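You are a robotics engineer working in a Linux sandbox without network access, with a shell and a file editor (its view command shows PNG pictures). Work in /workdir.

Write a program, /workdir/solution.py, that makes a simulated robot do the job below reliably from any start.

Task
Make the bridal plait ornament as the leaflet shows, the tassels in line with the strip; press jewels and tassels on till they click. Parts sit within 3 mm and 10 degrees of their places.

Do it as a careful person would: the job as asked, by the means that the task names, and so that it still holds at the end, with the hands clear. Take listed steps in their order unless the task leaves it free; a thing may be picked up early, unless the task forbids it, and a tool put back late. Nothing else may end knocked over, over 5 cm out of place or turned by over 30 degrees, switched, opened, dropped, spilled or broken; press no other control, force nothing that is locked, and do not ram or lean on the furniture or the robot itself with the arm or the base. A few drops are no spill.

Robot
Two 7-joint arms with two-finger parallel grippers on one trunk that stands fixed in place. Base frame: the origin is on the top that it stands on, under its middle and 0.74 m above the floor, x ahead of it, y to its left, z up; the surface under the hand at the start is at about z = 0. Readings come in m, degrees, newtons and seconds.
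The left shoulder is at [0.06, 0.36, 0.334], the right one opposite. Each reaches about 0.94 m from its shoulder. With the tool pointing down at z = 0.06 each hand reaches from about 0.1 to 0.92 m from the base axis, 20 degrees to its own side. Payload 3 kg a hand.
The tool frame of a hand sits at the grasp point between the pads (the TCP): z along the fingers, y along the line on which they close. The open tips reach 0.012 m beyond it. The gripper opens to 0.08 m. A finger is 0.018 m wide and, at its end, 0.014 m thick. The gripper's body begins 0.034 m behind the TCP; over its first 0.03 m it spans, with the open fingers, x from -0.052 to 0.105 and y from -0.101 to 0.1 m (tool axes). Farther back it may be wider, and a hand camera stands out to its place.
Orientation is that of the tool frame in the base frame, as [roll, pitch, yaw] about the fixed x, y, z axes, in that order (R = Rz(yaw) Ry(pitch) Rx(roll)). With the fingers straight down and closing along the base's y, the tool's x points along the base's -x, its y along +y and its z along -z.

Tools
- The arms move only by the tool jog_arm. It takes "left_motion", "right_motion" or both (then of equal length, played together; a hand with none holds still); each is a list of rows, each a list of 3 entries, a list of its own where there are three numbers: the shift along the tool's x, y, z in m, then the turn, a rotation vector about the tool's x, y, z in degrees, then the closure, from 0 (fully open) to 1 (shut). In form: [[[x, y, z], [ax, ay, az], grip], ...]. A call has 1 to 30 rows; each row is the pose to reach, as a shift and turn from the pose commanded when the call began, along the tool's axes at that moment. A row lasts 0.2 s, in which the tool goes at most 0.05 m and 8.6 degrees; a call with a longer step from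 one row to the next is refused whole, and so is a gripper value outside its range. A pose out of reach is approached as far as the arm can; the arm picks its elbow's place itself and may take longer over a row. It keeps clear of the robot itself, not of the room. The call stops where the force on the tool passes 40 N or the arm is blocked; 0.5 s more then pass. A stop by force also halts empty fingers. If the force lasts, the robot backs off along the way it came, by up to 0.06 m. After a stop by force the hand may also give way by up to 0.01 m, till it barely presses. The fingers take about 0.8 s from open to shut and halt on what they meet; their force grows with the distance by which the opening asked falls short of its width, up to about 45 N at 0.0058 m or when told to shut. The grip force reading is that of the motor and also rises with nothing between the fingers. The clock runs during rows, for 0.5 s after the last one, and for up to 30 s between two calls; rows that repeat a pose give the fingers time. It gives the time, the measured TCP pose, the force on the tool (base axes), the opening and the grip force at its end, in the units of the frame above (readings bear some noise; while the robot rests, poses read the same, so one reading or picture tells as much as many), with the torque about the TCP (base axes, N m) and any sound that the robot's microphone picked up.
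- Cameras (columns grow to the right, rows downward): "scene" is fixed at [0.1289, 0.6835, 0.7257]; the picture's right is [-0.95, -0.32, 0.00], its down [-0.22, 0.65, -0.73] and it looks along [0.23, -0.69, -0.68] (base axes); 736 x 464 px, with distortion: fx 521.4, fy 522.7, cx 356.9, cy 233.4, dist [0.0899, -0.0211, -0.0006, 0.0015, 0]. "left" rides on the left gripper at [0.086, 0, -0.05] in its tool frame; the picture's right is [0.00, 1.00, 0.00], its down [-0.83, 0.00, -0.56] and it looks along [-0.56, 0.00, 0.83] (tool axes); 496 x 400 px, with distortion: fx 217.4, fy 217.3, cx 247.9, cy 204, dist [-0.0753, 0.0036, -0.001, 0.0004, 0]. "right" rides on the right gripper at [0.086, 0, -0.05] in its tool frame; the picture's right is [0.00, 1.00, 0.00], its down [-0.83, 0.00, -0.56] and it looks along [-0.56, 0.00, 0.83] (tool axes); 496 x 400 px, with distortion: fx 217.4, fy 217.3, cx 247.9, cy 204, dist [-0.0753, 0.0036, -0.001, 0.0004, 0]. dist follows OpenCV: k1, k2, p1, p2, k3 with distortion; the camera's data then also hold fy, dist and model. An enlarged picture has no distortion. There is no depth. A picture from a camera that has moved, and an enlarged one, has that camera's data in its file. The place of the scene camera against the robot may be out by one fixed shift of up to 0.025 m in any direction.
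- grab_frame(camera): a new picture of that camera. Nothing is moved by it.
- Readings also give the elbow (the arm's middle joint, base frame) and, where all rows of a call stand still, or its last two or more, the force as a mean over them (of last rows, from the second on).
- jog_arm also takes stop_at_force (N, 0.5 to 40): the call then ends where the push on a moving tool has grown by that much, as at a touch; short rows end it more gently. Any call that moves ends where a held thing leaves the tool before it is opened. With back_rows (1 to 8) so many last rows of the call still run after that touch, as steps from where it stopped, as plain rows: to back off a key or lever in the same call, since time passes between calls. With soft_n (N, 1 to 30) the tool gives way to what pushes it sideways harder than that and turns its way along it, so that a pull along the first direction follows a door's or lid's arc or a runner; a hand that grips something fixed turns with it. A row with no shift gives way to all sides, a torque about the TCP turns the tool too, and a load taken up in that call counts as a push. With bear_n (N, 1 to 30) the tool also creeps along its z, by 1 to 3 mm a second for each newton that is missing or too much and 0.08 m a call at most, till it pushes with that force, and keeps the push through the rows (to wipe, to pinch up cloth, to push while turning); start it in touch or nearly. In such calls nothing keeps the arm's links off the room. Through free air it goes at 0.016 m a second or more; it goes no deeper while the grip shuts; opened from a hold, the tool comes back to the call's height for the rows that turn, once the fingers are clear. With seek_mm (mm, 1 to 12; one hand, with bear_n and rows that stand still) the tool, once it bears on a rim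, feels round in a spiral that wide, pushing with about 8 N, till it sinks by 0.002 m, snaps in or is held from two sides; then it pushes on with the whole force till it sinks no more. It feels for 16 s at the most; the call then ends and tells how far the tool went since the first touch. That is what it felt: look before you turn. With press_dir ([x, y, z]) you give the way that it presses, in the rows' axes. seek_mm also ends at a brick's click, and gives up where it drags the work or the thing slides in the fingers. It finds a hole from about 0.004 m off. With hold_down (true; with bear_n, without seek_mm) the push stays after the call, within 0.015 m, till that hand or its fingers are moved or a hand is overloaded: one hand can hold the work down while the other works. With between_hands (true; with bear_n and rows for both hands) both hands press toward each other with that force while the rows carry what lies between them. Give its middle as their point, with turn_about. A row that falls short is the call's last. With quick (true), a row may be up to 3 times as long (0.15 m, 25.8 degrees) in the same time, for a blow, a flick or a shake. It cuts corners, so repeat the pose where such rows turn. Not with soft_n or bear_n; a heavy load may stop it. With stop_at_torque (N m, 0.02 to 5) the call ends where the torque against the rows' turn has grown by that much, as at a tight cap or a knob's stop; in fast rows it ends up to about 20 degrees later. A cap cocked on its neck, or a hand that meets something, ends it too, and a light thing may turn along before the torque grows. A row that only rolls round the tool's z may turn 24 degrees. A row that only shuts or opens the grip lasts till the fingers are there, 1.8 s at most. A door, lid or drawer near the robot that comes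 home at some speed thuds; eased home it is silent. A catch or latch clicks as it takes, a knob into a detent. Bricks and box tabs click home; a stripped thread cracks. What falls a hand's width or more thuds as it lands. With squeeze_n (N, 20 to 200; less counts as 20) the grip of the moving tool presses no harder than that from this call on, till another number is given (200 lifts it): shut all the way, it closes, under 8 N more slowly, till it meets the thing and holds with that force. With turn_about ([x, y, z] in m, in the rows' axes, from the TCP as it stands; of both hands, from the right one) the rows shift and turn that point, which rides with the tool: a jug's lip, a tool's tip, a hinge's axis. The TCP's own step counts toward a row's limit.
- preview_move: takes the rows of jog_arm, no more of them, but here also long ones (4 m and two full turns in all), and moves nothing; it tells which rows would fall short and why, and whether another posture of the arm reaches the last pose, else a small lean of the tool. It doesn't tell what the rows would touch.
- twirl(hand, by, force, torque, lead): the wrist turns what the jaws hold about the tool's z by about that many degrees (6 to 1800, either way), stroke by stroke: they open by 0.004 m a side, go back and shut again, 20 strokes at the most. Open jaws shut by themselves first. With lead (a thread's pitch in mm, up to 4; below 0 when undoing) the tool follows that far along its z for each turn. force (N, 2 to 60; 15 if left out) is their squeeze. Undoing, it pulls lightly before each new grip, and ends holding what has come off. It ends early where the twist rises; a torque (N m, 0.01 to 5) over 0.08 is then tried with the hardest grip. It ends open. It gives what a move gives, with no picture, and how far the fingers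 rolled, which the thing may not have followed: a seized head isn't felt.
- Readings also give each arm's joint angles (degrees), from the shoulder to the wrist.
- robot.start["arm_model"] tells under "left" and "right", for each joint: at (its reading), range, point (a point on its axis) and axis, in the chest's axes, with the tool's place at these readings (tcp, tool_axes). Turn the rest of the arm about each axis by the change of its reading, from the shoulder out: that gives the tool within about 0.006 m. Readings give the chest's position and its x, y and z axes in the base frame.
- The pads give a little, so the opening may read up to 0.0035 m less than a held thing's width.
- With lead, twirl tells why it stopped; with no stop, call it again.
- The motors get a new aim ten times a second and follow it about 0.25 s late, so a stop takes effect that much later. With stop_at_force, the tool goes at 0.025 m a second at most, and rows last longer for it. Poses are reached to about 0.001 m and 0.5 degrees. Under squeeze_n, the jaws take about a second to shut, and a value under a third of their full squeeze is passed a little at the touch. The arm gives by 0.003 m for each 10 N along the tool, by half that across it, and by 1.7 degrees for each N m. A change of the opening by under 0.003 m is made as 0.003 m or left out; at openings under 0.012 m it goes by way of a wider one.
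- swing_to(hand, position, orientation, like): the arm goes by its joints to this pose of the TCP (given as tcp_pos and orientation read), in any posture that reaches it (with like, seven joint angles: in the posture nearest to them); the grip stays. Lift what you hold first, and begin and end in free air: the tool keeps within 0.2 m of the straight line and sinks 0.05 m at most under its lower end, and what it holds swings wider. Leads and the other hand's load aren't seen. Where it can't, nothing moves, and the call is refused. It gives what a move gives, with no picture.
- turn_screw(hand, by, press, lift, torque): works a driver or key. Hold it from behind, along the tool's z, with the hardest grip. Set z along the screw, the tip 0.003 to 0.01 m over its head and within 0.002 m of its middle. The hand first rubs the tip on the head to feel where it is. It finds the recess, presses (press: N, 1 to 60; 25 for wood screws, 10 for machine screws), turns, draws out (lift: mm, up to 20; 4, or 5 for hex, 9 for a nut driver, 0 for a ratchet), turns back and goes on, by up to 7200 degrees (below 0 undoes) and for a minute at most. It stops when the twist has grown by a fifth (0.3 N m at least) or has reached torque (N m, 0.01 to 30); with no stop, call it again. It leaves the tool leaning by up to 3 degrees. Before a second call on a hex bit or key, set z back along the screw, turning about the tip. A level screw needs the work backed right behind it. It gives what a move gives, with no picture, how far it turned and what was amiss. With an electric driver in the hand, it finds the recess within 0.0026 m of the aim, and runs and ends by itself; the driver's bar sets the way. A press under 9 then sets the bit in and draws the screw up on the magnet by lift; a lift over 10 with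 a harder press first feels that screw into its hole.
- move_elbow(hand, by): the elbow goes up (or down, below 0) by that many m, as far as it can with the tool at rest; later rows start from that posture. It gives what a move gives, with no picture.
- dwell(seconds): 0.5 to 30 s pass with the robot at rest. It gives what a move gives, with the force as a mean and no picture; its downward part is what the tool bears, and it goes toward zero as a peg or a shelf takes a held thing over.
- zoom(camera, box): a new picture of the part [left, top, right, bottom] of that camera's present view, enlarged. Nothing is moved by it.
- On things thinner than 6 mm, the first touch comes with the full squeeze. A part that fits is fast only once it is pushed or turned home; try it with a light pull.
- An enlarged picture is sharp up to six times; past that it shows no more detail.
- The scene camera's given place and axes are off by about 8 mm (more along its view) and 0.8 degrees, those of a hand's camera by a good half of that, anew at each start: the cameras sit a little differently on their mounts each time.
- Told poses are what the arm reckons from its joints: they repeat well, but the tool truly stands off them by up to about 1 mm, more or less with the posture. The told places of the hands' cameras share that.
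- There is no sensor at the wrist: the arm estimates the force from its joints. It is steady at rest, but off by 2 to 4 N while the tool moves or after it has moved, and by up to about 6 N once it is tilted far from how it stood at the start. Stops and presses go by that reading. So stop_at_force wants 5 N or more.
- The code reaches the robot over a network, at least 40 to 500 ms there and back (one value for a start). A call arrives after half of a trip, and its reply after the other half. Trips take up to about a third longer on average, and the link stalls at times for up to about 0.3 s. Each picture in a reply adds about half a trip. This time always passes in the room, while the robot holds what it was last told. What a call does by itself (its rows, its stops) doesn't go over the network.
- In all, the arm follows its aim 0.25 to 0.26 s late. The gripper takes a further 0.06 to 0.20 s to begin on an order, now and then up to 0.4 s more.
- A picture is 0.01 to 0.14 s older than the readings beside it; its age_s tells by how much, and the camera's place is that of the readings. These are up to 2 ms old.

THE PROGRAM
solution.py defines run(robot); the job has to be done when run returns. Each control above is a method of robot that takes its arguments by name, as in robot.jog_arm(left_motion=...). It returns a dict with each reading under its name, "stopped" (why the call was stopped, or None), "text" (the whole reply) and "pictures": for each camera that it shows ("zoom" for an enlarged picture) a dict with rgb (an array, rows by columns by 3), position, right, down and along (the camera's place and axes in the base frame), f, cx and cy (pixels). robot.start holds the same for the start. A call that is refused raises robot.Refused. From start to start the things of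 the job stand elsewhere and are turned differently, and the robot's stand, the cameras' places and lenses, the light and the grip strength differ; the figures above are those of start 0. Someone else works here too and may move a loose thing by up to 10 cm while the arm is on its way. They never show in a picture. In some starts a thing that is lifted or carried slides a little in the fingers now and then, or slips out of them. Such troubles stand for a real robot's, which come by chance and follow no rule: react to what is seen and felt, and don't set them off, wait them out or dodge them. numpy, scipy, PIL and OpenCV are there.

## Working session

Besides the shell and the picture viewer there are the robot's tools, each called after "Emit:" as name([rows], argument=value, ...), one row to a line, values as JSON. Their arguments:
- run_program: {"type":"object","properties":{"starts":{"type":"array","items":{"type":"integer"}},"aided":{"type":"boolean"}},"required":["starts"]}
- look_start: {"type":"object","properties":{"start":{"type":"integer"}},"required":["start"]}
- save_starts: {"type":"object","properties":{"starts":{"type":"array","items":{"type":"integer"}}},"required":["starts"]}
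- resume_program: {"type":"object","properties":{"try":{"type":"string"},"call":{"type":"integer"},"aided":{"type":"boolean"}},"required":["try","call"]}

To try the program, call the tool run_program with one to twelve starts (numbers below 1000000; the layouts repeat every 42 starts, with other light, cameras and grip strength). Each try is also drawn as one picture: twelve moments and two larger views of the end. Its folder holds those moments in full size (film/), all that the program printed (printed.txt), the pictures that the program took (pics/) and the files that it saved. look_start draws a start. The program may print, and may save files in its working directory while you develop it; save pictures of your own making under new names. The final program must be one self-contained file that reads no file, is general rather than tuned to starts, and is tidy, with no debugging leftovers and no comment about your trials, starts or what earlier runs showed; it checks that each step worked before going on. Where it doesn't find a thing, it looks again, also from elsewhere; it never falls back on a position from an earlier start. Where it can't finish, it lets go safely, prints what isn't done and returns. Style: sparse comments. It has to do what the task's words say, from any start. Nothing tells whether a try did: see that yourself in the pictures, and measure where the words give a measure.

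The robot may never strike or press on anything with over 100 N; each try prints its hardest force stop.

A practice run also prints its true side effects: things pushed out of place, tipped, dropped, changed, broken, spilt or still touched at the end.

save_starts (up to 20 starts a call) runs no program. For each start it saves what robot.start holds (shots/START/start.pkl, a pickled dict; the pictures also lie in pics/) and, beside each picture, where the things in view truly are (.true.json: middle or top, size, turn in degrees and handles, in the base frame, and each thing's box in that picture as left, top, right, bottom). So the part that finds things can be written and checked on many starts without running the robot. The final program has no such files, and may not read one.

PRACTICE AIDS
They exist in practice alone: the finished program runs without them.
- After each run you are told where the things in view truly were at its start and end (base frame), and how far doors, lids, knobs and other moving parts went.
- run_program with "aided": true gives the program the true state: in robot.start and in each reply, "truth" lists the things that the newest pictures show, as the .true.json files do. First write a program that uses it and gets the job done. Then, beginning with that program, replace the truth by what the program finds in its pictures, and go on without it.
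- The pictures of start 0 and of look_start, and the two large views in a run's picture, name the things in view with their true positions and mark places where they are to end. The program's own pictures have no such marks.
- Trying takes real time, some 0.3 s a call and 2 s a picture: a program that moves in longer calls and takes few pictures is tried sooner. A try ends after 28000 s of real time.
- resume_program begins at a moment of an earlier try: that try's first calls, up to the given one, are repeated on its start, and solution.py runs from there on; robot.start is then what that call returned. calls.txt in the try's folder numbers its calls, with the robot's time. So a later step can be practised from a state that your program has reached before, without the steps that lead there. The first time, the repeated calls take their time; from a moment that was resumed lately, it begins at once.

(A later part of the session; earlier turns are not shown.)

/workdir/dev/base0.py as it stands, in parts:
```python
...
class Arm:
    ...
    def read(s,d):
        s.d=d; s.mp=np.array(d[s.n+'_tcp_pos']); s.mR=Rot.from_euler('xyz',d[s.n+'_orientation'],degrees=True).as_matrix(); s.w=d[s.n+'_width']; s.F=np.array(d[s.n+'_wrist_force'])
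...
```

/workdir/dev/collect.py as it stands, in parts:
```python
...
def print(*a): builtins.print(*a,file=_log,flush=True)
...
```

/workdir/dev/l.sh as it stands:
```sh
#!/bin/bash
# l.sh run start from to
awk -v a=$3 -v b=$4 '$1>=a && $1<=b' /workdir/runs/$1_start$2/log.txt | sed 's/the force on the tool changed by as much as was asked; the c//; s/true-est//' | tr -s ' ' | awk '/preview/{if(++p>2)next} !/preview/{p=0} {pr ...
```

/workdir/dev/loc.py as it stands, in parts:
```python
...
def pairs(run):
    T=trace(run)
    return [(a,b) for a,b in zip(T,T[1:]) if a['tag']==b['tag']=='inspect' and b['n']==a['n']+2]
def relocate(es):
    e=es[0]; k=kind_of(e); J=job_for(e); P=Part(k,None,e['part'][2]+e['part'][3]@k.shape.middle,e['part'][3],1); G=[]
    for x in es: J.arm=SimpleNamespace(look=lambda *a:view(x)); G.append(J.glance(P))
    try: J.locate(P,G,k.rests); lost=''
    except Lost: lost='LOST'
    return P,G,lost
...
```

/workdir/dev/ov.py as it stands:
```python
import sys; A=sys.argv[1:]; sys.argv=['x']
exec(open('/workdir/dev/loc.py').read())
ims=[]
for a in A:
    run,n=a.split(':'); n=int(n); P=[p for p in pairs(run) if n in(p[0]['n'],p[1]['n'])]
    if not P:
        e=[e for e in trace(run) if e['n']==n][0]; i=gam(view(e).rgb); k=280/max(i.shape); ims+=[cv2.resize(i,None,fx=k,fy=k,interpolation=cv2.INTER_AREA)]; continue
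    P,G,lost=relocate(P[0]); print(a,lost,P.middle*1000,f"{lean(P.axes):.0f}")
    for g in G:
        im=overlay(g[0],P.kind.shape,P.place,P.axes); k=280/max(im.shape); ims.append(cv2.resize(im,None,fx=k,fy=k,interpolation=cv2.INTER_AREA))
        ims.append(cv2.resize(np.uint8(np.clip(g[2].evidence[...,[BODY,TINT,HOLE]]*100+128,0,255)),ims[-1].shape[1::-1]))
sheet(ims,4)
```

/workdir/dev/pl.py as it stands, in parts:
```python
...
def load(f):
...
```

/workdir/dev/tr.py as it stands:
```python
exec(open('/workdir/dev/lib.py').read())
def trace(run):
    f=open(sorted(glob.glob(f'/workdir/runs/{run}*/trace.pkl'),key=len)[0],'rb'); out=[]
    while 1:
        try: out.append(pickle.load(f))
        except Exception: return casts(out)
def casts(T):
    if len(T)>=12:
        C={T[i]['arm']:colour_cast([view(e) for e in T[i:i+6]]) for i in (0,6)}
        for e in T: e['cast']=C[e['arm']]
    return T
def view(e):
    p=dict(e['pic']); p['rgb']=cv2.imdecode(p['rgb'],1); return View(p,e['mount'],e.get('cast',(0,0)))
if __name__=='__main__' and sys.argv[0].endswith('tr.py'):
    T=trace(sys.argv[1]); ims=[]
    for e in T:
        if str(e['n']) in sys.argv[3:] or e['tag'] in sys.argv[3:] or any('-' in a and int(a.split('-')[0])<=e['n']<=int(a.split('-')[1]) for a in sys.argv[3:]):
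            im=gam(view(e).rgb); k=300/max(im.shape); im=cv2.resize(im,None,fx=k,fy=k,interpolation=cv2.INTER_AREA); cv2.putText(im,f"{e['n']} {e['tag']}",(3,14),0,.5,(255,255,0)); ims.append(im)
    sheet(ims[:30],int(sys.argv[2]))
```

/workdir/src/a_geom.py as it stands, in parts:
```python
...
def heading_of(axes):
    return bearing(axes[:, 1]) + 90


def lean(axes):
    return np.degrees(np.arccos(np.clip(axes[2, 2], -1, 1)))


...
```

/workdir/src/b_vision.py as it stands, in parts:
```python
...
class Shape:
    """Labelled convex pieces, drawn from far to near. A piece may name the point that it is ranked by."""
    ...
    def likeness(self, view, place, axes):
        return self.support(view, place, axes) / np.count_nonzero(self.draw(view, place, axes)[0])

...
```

```bash
cd /workdir && python dev/sum.py 043 500; bash dev/l.sh 043 107 0 140 | cut -c1-330; grep -m1 stock runs/043_start107/log.txt; sed -n 70,150p src/bb_overview.py; cat dev/ov3.py
```

```text
##### 043_start107 721  742 END real 694 cpu 125 MB 508 ['orange wreath on stud 1', 'green jewel on stud 1']
  orange wreath 1 | 95:Lost the wreath is not where it was; 106:Lost the wreath is not where it was; 117:Lost the wreath is not where it was; 128:Lost the wreath is not where it was; 139:Lost the wreath is not where it was; 150:Lost the wreath is not where it was; 161:Lost the wreath is not where it was; 172:Lost the wreath is not where it was; 183:Lost the wreath is not where it was; 194:Lost the wreath is not where it was; 205:Lost the wreath is not where it was; 216:Lost the wreath is not where it was; 227:Lost 
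  green jewel 3 | stops=3
  green jewel 5 | 610:LOC[-0.6, 2.4, -0.2] 0/0; 620:slide[2.4, 0.6, -0.5]t0; stops=4
##### 043_start44 513  799 END real 661 cpu 53 MB 507 []
  green jewel 1 | stops=3
  red jewel 4 | stops=3
  tassel 1 | 387:Slipped stopped in row 7 (right hand): the held thing left the tool; t; fits=2
  tassel 3 | 448:relay(w68.5 t-30>-33); 464:LOC[-0.9, -1.2, 0.6] 118/108; 476:relay(w68.5 t-33>58); previews=8
##### 043_start48 610  829 END real 723 cpu 83 MB 506 []
  green jewel 3 | 311:Slipped stopped in row 6 (left hand): the held thing left the tool; th; fits=2
  green jewel 5 | 364:relay(w20 t-30>52); 369:Setback the grip on the jewel failed; 374:Lost the jewel is not where it was; 405:relay(w20 t58>-33); 424:relay(w20 t42>-25); stops=3
  red jewel 6 | stops=3
  tassel 2 | 507:LOC[0.2, -0.0, -0.2] 119/108; 515:relay(w20 t-25>-33); 530:LOC[-0.6, -0.4, 0.8] 125/108; 534:relay(w68.5 t-33>52); stops=3
  tassel 3 | 572:relay(w68.5 t0>0)
##### 043_start75 546  854 END real 705 cpu 57 MB 507 []
  green jewel 5 | 328:relay(w20 t-15>52)
  tassel 1 | 398:Lost the tassel is not where it was; 410:relay(w20 t-25>-25)
  tassel 2 | 447:relay(w68.5 t46>58); 456:Setback the right arm fell short; 475  732     heard thud; 475:Slipped stopped in row 23 (right hand): the held thing left the tool; ; stops=3; previews=16
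  tassel 3 | 513:relay(w13.5 t0>0)
##### 043_start79 562  869 END real 743 cpu 68 MB 508 []
  green jewel 5 | 329:relay(w20 t-33>52); 344:relay(w20 t-15>52); stops=3
  tassel 1 | 409:relay(w20 t0>0)
  tassel 2 | 445:relay(w13.5 t15>15)
  tassel 3 | 487:relay(w68.5 t-15>-33); 501:LOC[0.8, 0.4, 0.4] 122/108; 504:LOC[1.1, 0.4, 0.8] 117/108; 504:relay(w68.5 t30>-33); 524:relay(w68.5 t-33>52)
##### 043_start81 584  896 END real 773 cpu 76 MB 506 []
  tassel 1 | stops=3
  tassel 2 | 405:relay(w21 t0>0); 422:relay(w68.5 t-33>52); 424:Obstructed the fingers met something; 439:relay(w68.5 t-33>52); 441:Obstructed the fingers met something; 459:LOC[0.2, 0.2, 0.9] 118/108; 460:relay(w68.5 t52>-25); 487:relay(w68.5 t15>52); 505:relay(w68.5 t-33>52)
  tassel 3 | 546:relay(w13.5 t0>-15)
 52 38 cal left [-0.5 3.3 4.3 0.4 0.4 -0.4] [ 353.4 -140.6 0. ] 90.28
 89 72 cal right [-1.8 -4.1 6.3 -0.6 0.2 -0. ] [ 352.4 -140.7 0. ] 89.84
 89 72 stock wp(451,108)1.17 ww(448,-236)1.12 wo(451,193)1.07 ww(449,-65)1.02 tN(187,190)0.99 tN(189,44)0.99 jg(431,-366)0.98 tN(342,121)0.97 ww(449,-150)0.94 jr(290,-180)0.91 jg(166,-351)0.
 89 72 == orange wreath on stud 1 (real 52 cpu 9)
 95 86 SETBACK Lost the wreath is not where it was | [-2.6 -1.2 -0. ] tilt 0 yaw 65.0
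101 89 stock wp(451,108)1.17 ww(448,-236)1.12 wo(451,193)1.07 ww(449,-65)1.02 tN(187,190)0.99 tN(189,44)0.99 jg(431,-366)0.98 tN(342,121)0.97 ww(449,-150)0.94 jr(290,-180)0.91 jg(166,-351)0.
106 95 SETBACK Lost the wreath is not where it was | [-0.1 0.1 0. ] tilt 0 yaw 65.0
112 98 stock wp(451,108)1.17 ww(448,-236)1.12 wo(451,193)1.07 ww(449,-65)1.02 tN(187,190)0.99 tN(189,44)0.99 jg(431,-366)0.98 tN(342,121)0.97 ww(449,-150)0.94 jr(290,-180)0.91 jg(166,-351)0.
117 104 SETBACK Lost the wreath is not where it was | [-0.8 0.3 0. ] tilt 0 yaw 65.0
123 106 stock wp(451,108)1.17 ww(448,-236)1.12 wo(451,193)1.07 ww(449,-65)1.02 tN(187,190)0.99 tN(189,44)0.99 jg(431,-366)0.98 tN(342,121)0.97 ww(449,-150)0.94 jr(290,-180)0.91 jg(166,-351)0
128 112 SETBACK Lost the wreath is not where it was | [-0.9 0.3 0. ] tilt 0 yaw 65.0
134 115 stock wp(451,108)1.17 ww(448,-236)1.12 wo(451,193)1.07 ww(449,-65)1.02 tN(187,190)0.99 tN(189,44)0.99 jg(431,-366)0.98 tN(342,121)0.97 ww(449,-150)0.94 jr(290,-180)0.91 jg(166,-351)0
139 121 SETBACK Lost the wreath is not where it was | [-0.9 0.3 0. ] tilt 0 yaw 65.0
 89   72 stock wp(451,108)1.17 ww(448,-236)1.12 wo(451,193)1.07 ww(449,-65)1.02 tN(187,190)0.99 tN(189,44)0.99 jg(431,-366)0.98 tN(342,121)0.97 ww(449,-150)0.94 jr(290,-180)0.91 jg(166,-351)0.87 wo(451,23)0.85 jg(182,-62)0.82 jr(188,-125)0.81 jr(249,-127)0.79
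            corners = np.float32([[0, 0], [1, 0], [1, 1], [0, 1]]) * np.float32(view.rgb.shape[1::-1])
            ground = np.array([view.hit(corner, BOARD_Z) for corner in corners])
            warp = cv2.getPerspectiveTransform(corners, np.float32((ground[:, :2] - GRID_CORNER)[:, ::-1] / MM))
            seen = vars(colours(view, ground.mean(0)))
            for name in names:
                cv2.warpPerspective(np.float32(seen[name]), warp, GRID[::-1], maps[name],
                                    borderMode=cv2.BORDER_TRANSPARENT)
        self.seen = SimpleNamespace(**maps)

    def at(self, cell, z):
        """The point at height z that shows in this cell."""
        return self.eye + (spot(cell, BOARD_Z) - self.eye) * (self.eye[2] - z) / (self.eye[2] - BOARD_Z)

    def lying_at(self, cell):
        """The middle of a small part that shows in this cell, on the board or on the table."""
        around = self.seen.blue[cells(spot(cell) + lathe([(0, 20)]))]
        return self.at(cell, 0.009 + BOARD_Z * (around.mean() > 0.45))

    def shown(self, points):
        return self.eye + (points - self.eye) * (self.eye[2] - BOARD_Z) / (self.eye[2] - points[..., 2:])

    def strips(self):
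        """Middle and heading of the long green area on the board; its broad end is the tail."""
        for blob in blobs(morph(self.seen.green, cv2.MORPH_CLOSE, 5) > 0.5, 8000):
            points = np.argwhere(blob)
            mean = points.mean(0)
            axis = np.linalg.eigh(np.cov(points.T))[1][:, 1]
            low, high = np.percentile((points - mean) @ axis, [0.1, 99.9])
            if abs(high - low - STRIP_LENGTH) < 30:
                yield at_height(self.at(mean + axis * (low + high) / 2, STRIP_Z), 0), bearing(axis * (low + high))

    def wreaths(self):
        seen = self.seen
        hub = morph(ring_mean(seen.white, 3, 6), cv2.MORPH_DILATE, 9)
        for _, kind, colour, _ in PATTERN:
            r, buds = kind.shape.radius / MM, getattr(seen, colour)
            score = np.minimum(ring_mean(buds, r - 7, r - 1) - ring_mean(buds, r + 2, r + 5), 2 * hub)
            stems = ring_mean(seen.stem, r - 14, r - 10) - ring_mean(seen.stem, r - 8, r - 3)
            ceiling = 0.4 + 5 * stems + 0.3 * ring_mean(seen.blue, r + 2, r + 5)
            for top, cell in peaks(np.minimum(score + stems / 2, ceiling), 0.55, 40):
                yield Part(kind, colour, self.at(cell, PEG_Z + 6 * MM), np.eye(3), top)

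    def tassels(self):
        seen = self.seen
        brush = ring_mean(seen.black, 0, 10) - ring_mean(seen.black, 21, 25)
        on_board = morph(seen.blue, cv2.MORPH_BLACKHAT, 25) * (1 - seen.black)
        metal = ring_mean(np.maximum(seen.metal, on_board) * (1 - seen.green), 0, 5)
        for top, cell in peaks(brush, 0.5, 18):
            def gilding(yaw):
                return metal[cells(spot(cell) - np.outer([0.02, 0.026, 0.045, 0.051], level(yaw)))].mean()
            yaw = max(range(0, 360, 4), key=gilding)
            if (score := min(top, gilding(yaw) + 0.2)) > 0.5:
                yield Part(TASSEL, None, self.lying_at(cell - 21 * level(yaw)[:2]), turn(yaw * UP), score)

    def jewels(self, others):
        seen, free = self.seen, np.ones(GRID, np.float32)
        for part in others:
            for piece in part.pieces:
                fill(free, self.shown(piece), 0)
        solid = seen.body * (1 - seen.green) * (1 - seen.red) * morph(free, cv2.MORPH_ERODE, 5)
        gems = {colour: ring_mean(getattr(seen, colour) * (1 - seen.stem), 0, 5) for colour in ("red", "green")}
        crown = np.minimum(np.maximum(*gems.values()), 1.5 * ring_mean(seen.pearl, 6, 10))
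        lump = ring_mean(solid, 0, 10) - ring_mean(solid, 14, 18) + 0.3 * crown
        lump = np.minimum(lump, 1.2 * ring_mean(seen.gold * solid, 0, 9) + 2 * crown)
        for top, cell in peaks(np.maximum(lump, crown), 0.5, 17):
            window = np.s_[cell[0] - 4:cell[0] + 5, cell[1] - 4:cell[1] + 5]
            colour = max(gems, key=lambda c: gems[c][window].sum()) if crown[window].max(initial=0) > 0.45 else None
            yield Part(JEWEL, colour, self.lying_at(cell), np.eye(3), top)

    def parts(self, fitted):
        found = distinct([*self.wreaths(), *self.tassels()], fitted)
        return found + distinct(self.jewels(found + fitted), fitted)


def distinct(parts, known=()):
    """The parts, less the known ones and weaker sightings of the same thing."""
    kept = list(known)
    for part in sorted(parts, key=lambda part: -part.score):
        if all(other.kind.name != part.kind.name or apart(other.middle, part.middle) > 0.016 for other in kept):
            kept.append(part)
    return kept[len(known):]
import sys; B=sys.argv[1:]; sys.argv=['x']
exec(open('/workdir/dev/tr.py').read())
START=pickle.load(open('/workdir/shots/0/start.pkl','rb'))
for f in sorted(f for b in B for f in glob.glob(f'/workdir/runs/{b}*/trace.pkl')):
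    h=open(f,'rb'); T=[]
    try:
        while not T or T[-1]['tag']!='inspect': T.append(pickle.load(h))
    except Exception: continue
    casts(T); M={e['arm']:e['mount'] for e in T}; log=open(f.replace('trace.pkl','log.txt')).read()
    import re
    for a,m in re.findall(r'cal (\w+) \[(.*?)\]',log): M[a]=np.array(m.split(),float)*[MM,MM,MM,1,1,1]
    vs=[view({**e,'mount':M[e['arm']]}) for e in T[:12]]
    J=Job(SimpleNamespace(start=START)); J.room.origin,J.room.heading=T[-1]['strip']; J.take_stock([vs[:6],vs[6:]])
    tr={tuple(t['centre']):t for e in T[:12] for t in e['truth'] if t['name'].split()[-1] in('jewel','tassel','wreath')}
    out=[]; L=list(J.room.loose); low=1
    for c,t in tr.items():
        p=min((p for p in L if p.kind.name in t['name']),key=lambda p:apart(p.middle,np.array(c)),default=None)
        if p and apart(p.middle,np.array(c))<.013:
            L.remove(p)
            if p.score<.72: out.append(f"low {p.kind.name[0]}{str(p.colour)[0]}{p.score:.2f}")
            if p.kind is TASSEL and abs(wrap(bearing(p.axes[:,0])+180-t['yaw']))>14: out.append(f"yaw {wrap(bearing(p.axes[:,0])+180-t['yaw']):.0f}")
        else: out.append(f"MISS {t['name']}{c}t{t['tilt']}")
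    print(f.split('/')[3],len(tr),*out,*[f"+{p.kind.name[0]}{str(p.colour)[0]}({p.middle[0]*1000:.0f},{p.middle[1]*1000:.0f}){p.score:.2f}" for p in L],flush=True)
```

```bash
cd /workdir && ls -la runs/043_start107/trace.pkl; python - <<'E'
import pickle
h=open('/workdir/runs/043_start107/trace.pkl','rb'); T=[]
try:
    while 1: T.append(pickle.load(h))
except EOFError: pass
with open('/workdir/runs/043_start107/trace.pkl','wb') as o:
    for e in T:
        if not 120<e['n']<415: pickle.dump(e,o)
E
python dev/loc.py 043_start107 wreath; python dev/ov.py 043_start107:95 043_start107:106
```

```text
-rw-r--r-- 1 agent agent 81454422 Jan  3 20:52 runs/043_start107/trace.pkl
043_start107 93 LOST [-2.6 -1.2 -0. ] lean 0/0 [0.63, 0.51] 0.5s
043_start107 104 LOST [-0.1  0.1  0. ] lean 0/0 [0.7, 0.72] 0.5s
043_start107 115 LOST [-0.8  0.3  0. ] lean 0/0 [0.7, 0.7] 0.4s
043_start107 423  [ 0.5  0.8 -0. ] lean 0/0 [0.86, 0.83] 0.4s
043_start107 442  [ 0.1  0.1 -0. ] lean 0/0 [0.89, 0.81] 0.4s
043_start107 447  [ 0.1  0.8 -0. ] lean 0/0 [0.83, 0.77] 0.5s
043_start107 471  [ 0.2  0.9 -0. ] lean 0/0 [0.86, 0.82] 0.5s
043_start107 476  [ 0.   0.6 -0. ] lean 0/0 [0.87, 0.84] 0.5s
043_start107 493  [-0.1  0.6 -0. ] lean 0/0 [0.88, 0.85] 0.5s
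043_start107 498  [-0.   0.7 -0. ] lean 0/0 [0.73, 0.71] 0.5s
043_start107 520  [-0.   0.6 -0. ] lean 0/0 [0.81, 0.76] 0.4s
043_start107 525  [-0.5  0.7 -0. ] lean 0/0 [0.77, 0.8] 0.5s
043_start107 546  [ 0.   0.4 -0. ] lean 0/0 [0.83, 0.81] 0.4s
043_start107:95 LOST [450.59  23.23  28.  ] 0
043_start107:106 LOST [448.12  21.89  28.  ] 0
```

View /workdir/dev/t.png

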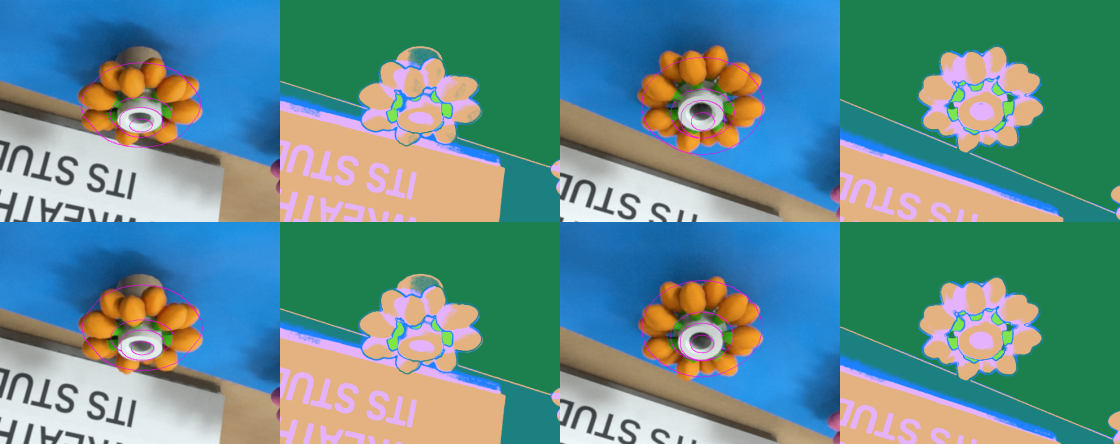

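```bash
cd /workdir && python - <<'E'
import sys; sys.argv=['x']
exec(open('/workdir/dev/loc.py').read())
f=Shape.fit
def fit(s,views,p,a,*k):
    r=f(s,views,p,a,*k); print('  ',(p*1000).round(),round(lean(a)),'->',round(float(r[0])),(r[1]*1000).round(),round(lean(r[2])),[round(float(s.likeness(v,*r[1:])),2) for v in views]); return r
Shape.fit=fit
for es in pairs('043_start107')[:2]:
    print([(e['tool'][0].round(3),heading_of(e['tool'][1]).round(),lean(-e['tool'][1]).round()) for e in es]); relocate(es)
E
bash dev/l.sh 043 75 440 490 | cut -c1-200; bash dev/l.sh 043 81 400 470 | cut -c1-150;  bash dev/l.sh 043 48 355 410 | cut -c1-150
```

```text
[(array([ 0.4 , -0.01,  0.07]), np.float64(210.0), np.float64(0.0)), (array([0.45, 0.02, 0.09]), np.float64(210.0), np.float64(0.0))]
   [476.  23.  22.] 0 -> 431 [449.   6.  60.] 54 [0.51, 0.25]
   [476.  23.  22.] 0 -> 431 [449.   6.  60.] 54 [0.51, 0.25]
   [479.  24.  23.] 25 -> 574 [465.  13.  43.] 47 [0.73, 0.28]
   [476.  26.  23.] 25 -> 538 [461.  13.  46.] 48 [0.68, 0.26]
   [477.  24.  23.] 25 -> 540 [462.  12.  46.] 48 [0.68, 0.28]
   [474.  26.  23.] 25 -> 449 [449.  10.  56.] 71 [0.59, 0.18]
   [472.  30.  23.] 25 -> 421 [448.   6.  58.] 71 [0.53, 0.2]
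   [454.  10.  54.] 25 -> 419 [448.   5.  61.] 51 [0.51, 0.24]
   [439.  13.  61.] 25 -> 305 [439.   7.  63.] 30 [0.47, 0.24]
   [426.  -1.  62.] 25 -> 326 [436.   1.  68.] 63 [0.44, 0.13]
   [465.  13.  43.] 47 -> 557 [463.  13.  44.] 47 [0.73, 0.27]
   [462.  12.  46.] 48 -> 536 [462.  13.  47.] 51 [0.67, 0.27]
[(array([ 0.4 , -0.01,  0.07]), np.float64(210.0), np.float64(0.0)), (array([0.45, 0.02, 0.09]), np.float64(210.0), np.float64(0.0))]
   [472.  25.  22.] 0 -> 427 [450.   5.  58.] 46 [0.53, 0.24]
   [472.  25.  22.] 0 -> 427 [450.   5.  58.] 46 [0.53, 0.24]
   [474.  26.  23.] 25 -> 373 [444.   5.  63.] 49 [0.45, 0.22]
   [471.  28.  23.] 25 -> 501 [460.  19.  46.] 46 [0.65, 0.24]
   [466.  24.  23.] 25 -> 436 [447.  11.  56.] 67 [0.56, 0.18]
   [473.  22.  23.] 25 -> 527 [462.  12.  47.] 52 [0.64, 0.28]
   [469.  28.  23.] 25 -> 405 [448.   5.  61.] 55 [0.47, 0.25]
   [434.  11.  63.] 25 -> 368 [443.   4.  63.] 53 [0.44, 0.21]
   [427.  -1.  59.] 25 -> 419 [449.   5.  59.] 51 [0.5, 0.24]
   [424.  -2.  63.] 25 -> 354 [440.   3.  64.] 70 [0.44, 0.18]
   [462.  12.  47.] 52 -> 513 [461.  12.  47.] 51 [0.64, 0.27]
   [460.  19.  46.] 46 -> 504 [460.  12.  48.] 52 [0.62, 0.26]
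441 678 == tassel 2 (real 538 cpu 45)
446 686 loc r None [181. 367.9 13.6] lean 113 yaw 61 | [-0.7 0.2 0.2] tilt 108 yaw -119.0
447 686 take 33.1 w68.5 a0 s0 [190.6 394.1 19.8] h151 t46 -> RELAY [266.2 218.5 33.8] h60 t58
452 700 width 68.3 held [ -6.6 -27.5 0.9] pitch 159.4 yaw 90 j[73. 58. -4. 73. 61. 59. 62.]
456 715 SETBACK Setback the right arm fell short | [-15.6 8.4 -52.4] tilt 108 yaw -119.0
457 715 preview row 2, 3, 4 (row 2: joint 6 at its end (1 is at the shoulder); short by 0.035 m and 17.0 degrees; another posture of the arm reaches the last
458 715 preview row 3, 4, 5, 6 (row 3: joint 6 at its end (1 is at the shoulder); short by 0.035 m and 17.0 degrees; another posture of the arm reaches the l
475 732 heard thud
475 732 stop the held thing left the tool; the commanded pose is now the [ 457.1 -298.2 130.3] [-1.1, -1.0, -1.3]
475 732 SETBACK Slipped stopped in row 23 (right hand): the held thing left the tool; the commanded pose is now the measured one | [ 77.3 37.2 -31.5] tilt 0 yaw -93.0
475 732 holding False w61.5
482 737 stock jr(373,74)0.99 jg(372,128)0.94 tN(289,70)0.72 tN(457,-248)0.97
488 748 loc r None [ 489.2 -249.1 12. ] lean 0 yaw 179 | [-0.7 0.6 -0.6] tilt 1 yaw -1.0
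489 748 take 1.3 w13.5 a0 s0 [ 489.2 -249.1 28. ] h359 t0 -> FIT [326.7 167. 36.5] h270 t0
402 571 loc r None [240.7 126.7 20.3] lean 93 yaw -132 | [-0.9 -0.5 0. ] tilt 90 yaw 49.0
405 582 loc r None [240.4 126.7 20.1] lean 94 yaw -131 | [-0.7 -0.3 0.3] tilt 90 yaw 49.0
405 582 take 24.0 w21 a0 s0 [232.9 133.8 26.8] h228 t0 -> RELAY [256.4 123.5 39.3] h300 t0
409 592 width 20.5 held [ 1. -10.6 7.4] pitch 157.4 yaw 0 j[ 84. 24. -12. 132. 10. 25. 16.]
412 599 release [246. 115. 38.8] h330 t0 j[ 62. 27. 5. 134. -8. 20. -76.]
419 610 loc r None [246.3 122.3 25. ] lean 105 yaw -25 | [-1. 0.5 0.2] tilt 108 yaw 155.0
422 614 loc r None [246.4 122.3 25. ] lean 106 yaw -25 | [-1.2 0.4 0.4] tilt 108 yaw 155.0
422 614 take 14.2 w68.5 a0 s0 [265.6 98.6 28.6] h245 t-33 -> RELAY [270. 56.5 28.4] h270 t52
424 618 SETBACK Obstructed the fingers met something | [-1.2 0.4 0.4] tilt 108 yaw 155.0
431 623 stock tN(206,251)0.97 tN(267,102)1.00 jg(372,26)0.97 jr(372,84)0.96 jg(371,138)0.93 jg(347,65)0.61 jg(376,66)0.56
436 631 loc r None [246.4 122.6 24.8] lean 105 yaw -25 | [-1. 0.3 0.3] tilt 108 yaw 155.0
439 636 loc r None [246.4 122.5 24.9] lean 106 yaw -25 | [-1. 0.3 0.3] tilt 108 yaw 155.0
439 636 take 17.1 w68.5 a0 s0 [265.6 98.8 28.6] h245 t-33 -> RELAY [270. 56.6 28.4] h270 t52
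441 640 SETBACK Obstructed the fingers met something | [-1. 0.3 0.3] tilt 108 yaw 155.0
448 645 stock tN(206,251)0.97 tN(267,102)1.00 jg(372,26)0.97 jr(372,84)0.96 jg(371,138)0.93 jg(347,65)0.61 jg(376,66)0.56
459 665 loc l None [245. 122. 26.7] lean 118 yaw -25 | [0.2 0.2 0.9] tilt 108 yaw 155.0
460 665 take 24.7 w68.5 a0 s0 [263.6 97.3 28. ] h65 t52 -> RELAY [154.9 47.2 19. ] h330 t-25
464 676 width 68.3 held [ 7.3 -27.5 12.6] pitch -66.3 yaw 90 j[ 69. 19. 0. 143. -39. 66. -14.]
469 689 release [154.9 46.8 19. ] h330 t-25 j[ 28. 23. 35. 153. 0. 29. -148.]
356 420 == green jewel on stud 5 (real 359 cpu 34)
361 426 loc l None [ 213.3 -343.3 15.2] lean 176 yaw 1 | [-0.8 0. -1. ] tilt 180 yaw 114.0
364 433 loc l None [ 212.8 -343. 14.8] lean 176 yaw -2 | [-0.3 -0. -0.7] tilt 180 yaw 114.0
364 433 take 25.3 w20 a0 s0 [ 215.6 -340.9 18.5] h39 t-30 -> RELAY [ 220. -109.9 28.1] h90 t52
367 439 holding False w13.4
367 439 release [ 216.2 -340.7 18.3] h39 t-30 j[ 55. 56. 23. 90. 21. 29. -92.]
369 442 SETBACK Setback the grip on the jewel failed | [-0.7 0.5 -0.7] tilt 180 yaw 114.0
374 449 SETBACK Lost the jewel is not where it was | [-41.7 -74.5 -0.7] tilt 180 yaw 111.0
381 455 stock tN(320,255)0.98 tN(134,127)0.98 tN(253,316)0.98 jr(115,171)0.88 jN(170,-422)0.80
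393 477 loc r None [ 172.1 -418. 14.7] lean 179 yaw -7 | [-0.9 0.1 -0.5] tilt 180 yaw 111.0
404 504 loc l None [ 171.3 -418.1 14.3] lean 178 yaw -10 | [-0.1 0.3 -0.1] tilt 180 yaw 111.0
405 504 take 27.2 w20 a0 s0 [ 176.8 -416.6 21.8] h196 t58 -> RELAY [ 365.2 -250. 28.6] h180 t-33
410 516 width 19.7 held [-4.4 0. 8.7] pitch -124.2 yaw -139 j[62. 77. 15. 44. 44. 75. 65.]
```

```bash
cd /workdir && (python dev/locall.py 0 04 039 038 > /tmp/a0.txt & python dev/locall.py 1 04 039 038 > /tmp/a1.txt; wait); cat /tmp/a0.txt /tmp/a1.txt | cut -c1-100; cat > solution.py <<'E'
def run(robot):
    print(robot.start["text"][:1200])
E
```

```text
043_start79 499 tassel  [0.8 0.4 0.4] lean 122/108 0.87
043_start48 505 tassel  [ 0.2 -0.  -0.2] lean 119/108 0.96
043_start48 528 tassel  [-0.6 -0.4  0.8] lean 125/108 0.87
043_start107 93 wreath LOST [-2.6 -1.2 -0. ] lean 0/0 0.51
043_start107 104 wreath LOST [-0.1  0.1  0. ] lean 0/0 0.70
043_start107 608 jewel  [-0.6  2.4 -0.2] lean 0/0 0.90
040_start34 417 tassel  [-1.4  0.1  0.2] lean 99/72 0.88
040_start31 291 jewel  [-0.1  1.3 -2.1] lean 179/180 0.77
039_start24 361 tassel FALSE [162. 237.  11.] 0.94 [-1. -1. -1.]
038_start7 369 jewel  [ 1.8  0.4 -0.2] lean 0/0 1.05
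wreath 154 [0.63 0.69 0.74 0.81]
jewel 91 [0.65 0.79 0.91 1.03]
tassel 73 [0.69 0.8  0.83 0.88]
043_start44 462 tassel  [-0.9 -1.2  0.6] lean 118/108 0.87
042_start41 247 jewel LOST [ 0.9  4.4 -2. ] lean 0/0 -1.28
042_start37 414 tassel LOST [-0.9  1.6  1. ] lean 0/1 -0.97
042_start37 477 tassel  [0.5 0.3 0. ] lean 117/108 0.89
042_start37 535 tassel  [ 0.   1.9 -0.6] lean 0/1 0.97
040_start29 312 jewel LOST [ 0.9  1.3 -2. ] lean 0/0 -1.27
040_start29 371 jewel  [-0.5  0.  -0. ] lean 103/90 0.51
039_start5 327 jewel  [ 2.6  1.  -0.2] lean 0/0 1.09
039_start26 283 jewel  [0.8 0.6 1.8] lean 177/180 1.06
039_start18 359 jewel  [ 0.1  0.6 -2.6] lean 180/180 1.07
038_start65 282 jewel  [ 0.7  1.8 -0.2] lean 0/0 0.95
038_start20 321 jewel LOST [ 3.9  5.5 -2. ] lean 75/90 -0.28
038_start20 392 jewel  [ 1.9 -0.4 -0.1] lean 173/180 1.02
wreath 168 [0.66 0.7  0.74 0.81]
jewel 103 [0.77 0.81 0.88 1.02]
tassel 74 [0.78 0.82 0.83 0.89]
```

Emit:
resume_program(try="043_start81", call=424)

```text
start 81: the program ran to its end; ended at 618 s after 0 calls; force stops 0; side effects: none; picture: runs/044_start81/film.png
truly, at the start (base frame, m): large bud wreath middle [0.448, 0.087, 0.028], turned -90.0 degrees; large bud wreath middle [0.448, 0.342, 0.028], turned -59.0 degrees; medium bud wreath middle [0.448, -0.083, 0.028], turned -28.0 degrees; medium bud wreath middle [0.448, 0.257, 0.028], turned 3.0 degrees; small bud wreath middle [0.448, 0.002, 0.028], turned 34.0 degrees; small bud wreath middle [0.448, 0.172, 0.028], turned 65.0 degrees; jewel middle [0.28, 0.118, 0.019], turned -179.0 degrees; jewel middle [0.191, 0.002, 0.007], turned -178.0 degrees; jewel middle [0.172, -0.165, 0.007], turned 26.0 degrees; jewel middle [0.227, -0.175, 0.019],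 turned 176.0 degrees; jewel middle [0.266, -0.212, 0.019], turned -89.0 degrees; jewel middle [0.167, 0.174, 0.007], turned 115.0 degrees; tassel middle [0.214, 0.113, 0.015], turned 49.0 degrees; tassel middle [0.208, 0.25, 0.017], turned 14.0 degrees; tassel middle [0.357, 0.256, 0.022], turned -113.0 degrees; plait ornament leaflet middle [0.614, 0.06, 0.133], turned -92.0 degrees
truly, at the end (base frame, m): large bud wreath middle [0.353, -0.148, 0.025], turned -135.0 degrees; large bud wreath middle [0.353, -0.084, 0.025], turned -119.0 degrees; medium bud wreath middle [0.353, -0.024, 0.025], turned 17.0 degrees; medium bud wreath middle [0.353, 0.031, 0.025], turned -12.0 degrees; small bud wreath middle [0.353, 0.081, 0.025], turned 79.0 degrees; small bud wreath middle [0.354, 0.127, 0.025], turned 34.0 degrees; jewel middle [0.353, 0.082, 0.038], turned 166.0 degrees; jewel middle [0.353, 0.031, 0.038], turned 152.0 degrees; jewel middle [0.353, 0.128, 0.038], turned 100.0 degrees; tassel middle [0.266, 0.102, 0.022], turned 155.0 degrees; tassel middle [0.209, 0.25, 0.017], turned 14.0 degrees; tassel middle [0.353, 0.227, 0.031], turned -90.0 degrees; plait board middle [0.353, 0.072, 0.013], turned -90.0 degrees; plait strip middle [0.353, 0.012, 0.025], turned -90.0 degrees; plait ornament leaflet middle [0.614, 0.06, 0.133], turned -92.0 degrees
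time_s: 618.2
left_tcp_pos: [0.5301, 0.36, 0.4997]
left_orientation: [179.9, 0.1, -180.0]
left_wrist_force: [-1.1, 0.3, 1.4]
left_moment: [0.39, -0.01, 0.02]
left_width: 0.08
left_grip_force: 0.0
left_joint angles: [1.3, -16.1, -1.1, 111.5, -0.4, 84.5, 0.4]
left_elbow: [0.0521, 0.3622, 0.6608]
right_tcp_pos: [0.2657, 0.0994, 0.0512]
right_orientation: [180.0, 33.1, -114.7]
right_wrist_force: [1.2, 2.3, 0.3]
right_moment: [-0.26, -0.03, 0.12]
right_width: 0.08
right_grip_force: 0.0
right_joint angles: [65.8, 31.4, 0.6, 148.7, 1.4, -33.2, -0.5]
right_elbow: [0.1559, -0.1451, 0.5612]
right hand out of reach, approached as far as the arm can: row 2 (row 2: joint 6 at its end (1 is at the shoulder); short by 0.005 m and 0.0 degrees)
right joints allow a turn about the tool's z of: [130.0, -230.0]
chest position: [-0.0001, 0.0, 0.3341]
chest axes: [[1.0, 0.0, 0.0], [0.0, 1.0, 0.0], [0.0, 0.0, 1.0]]
```

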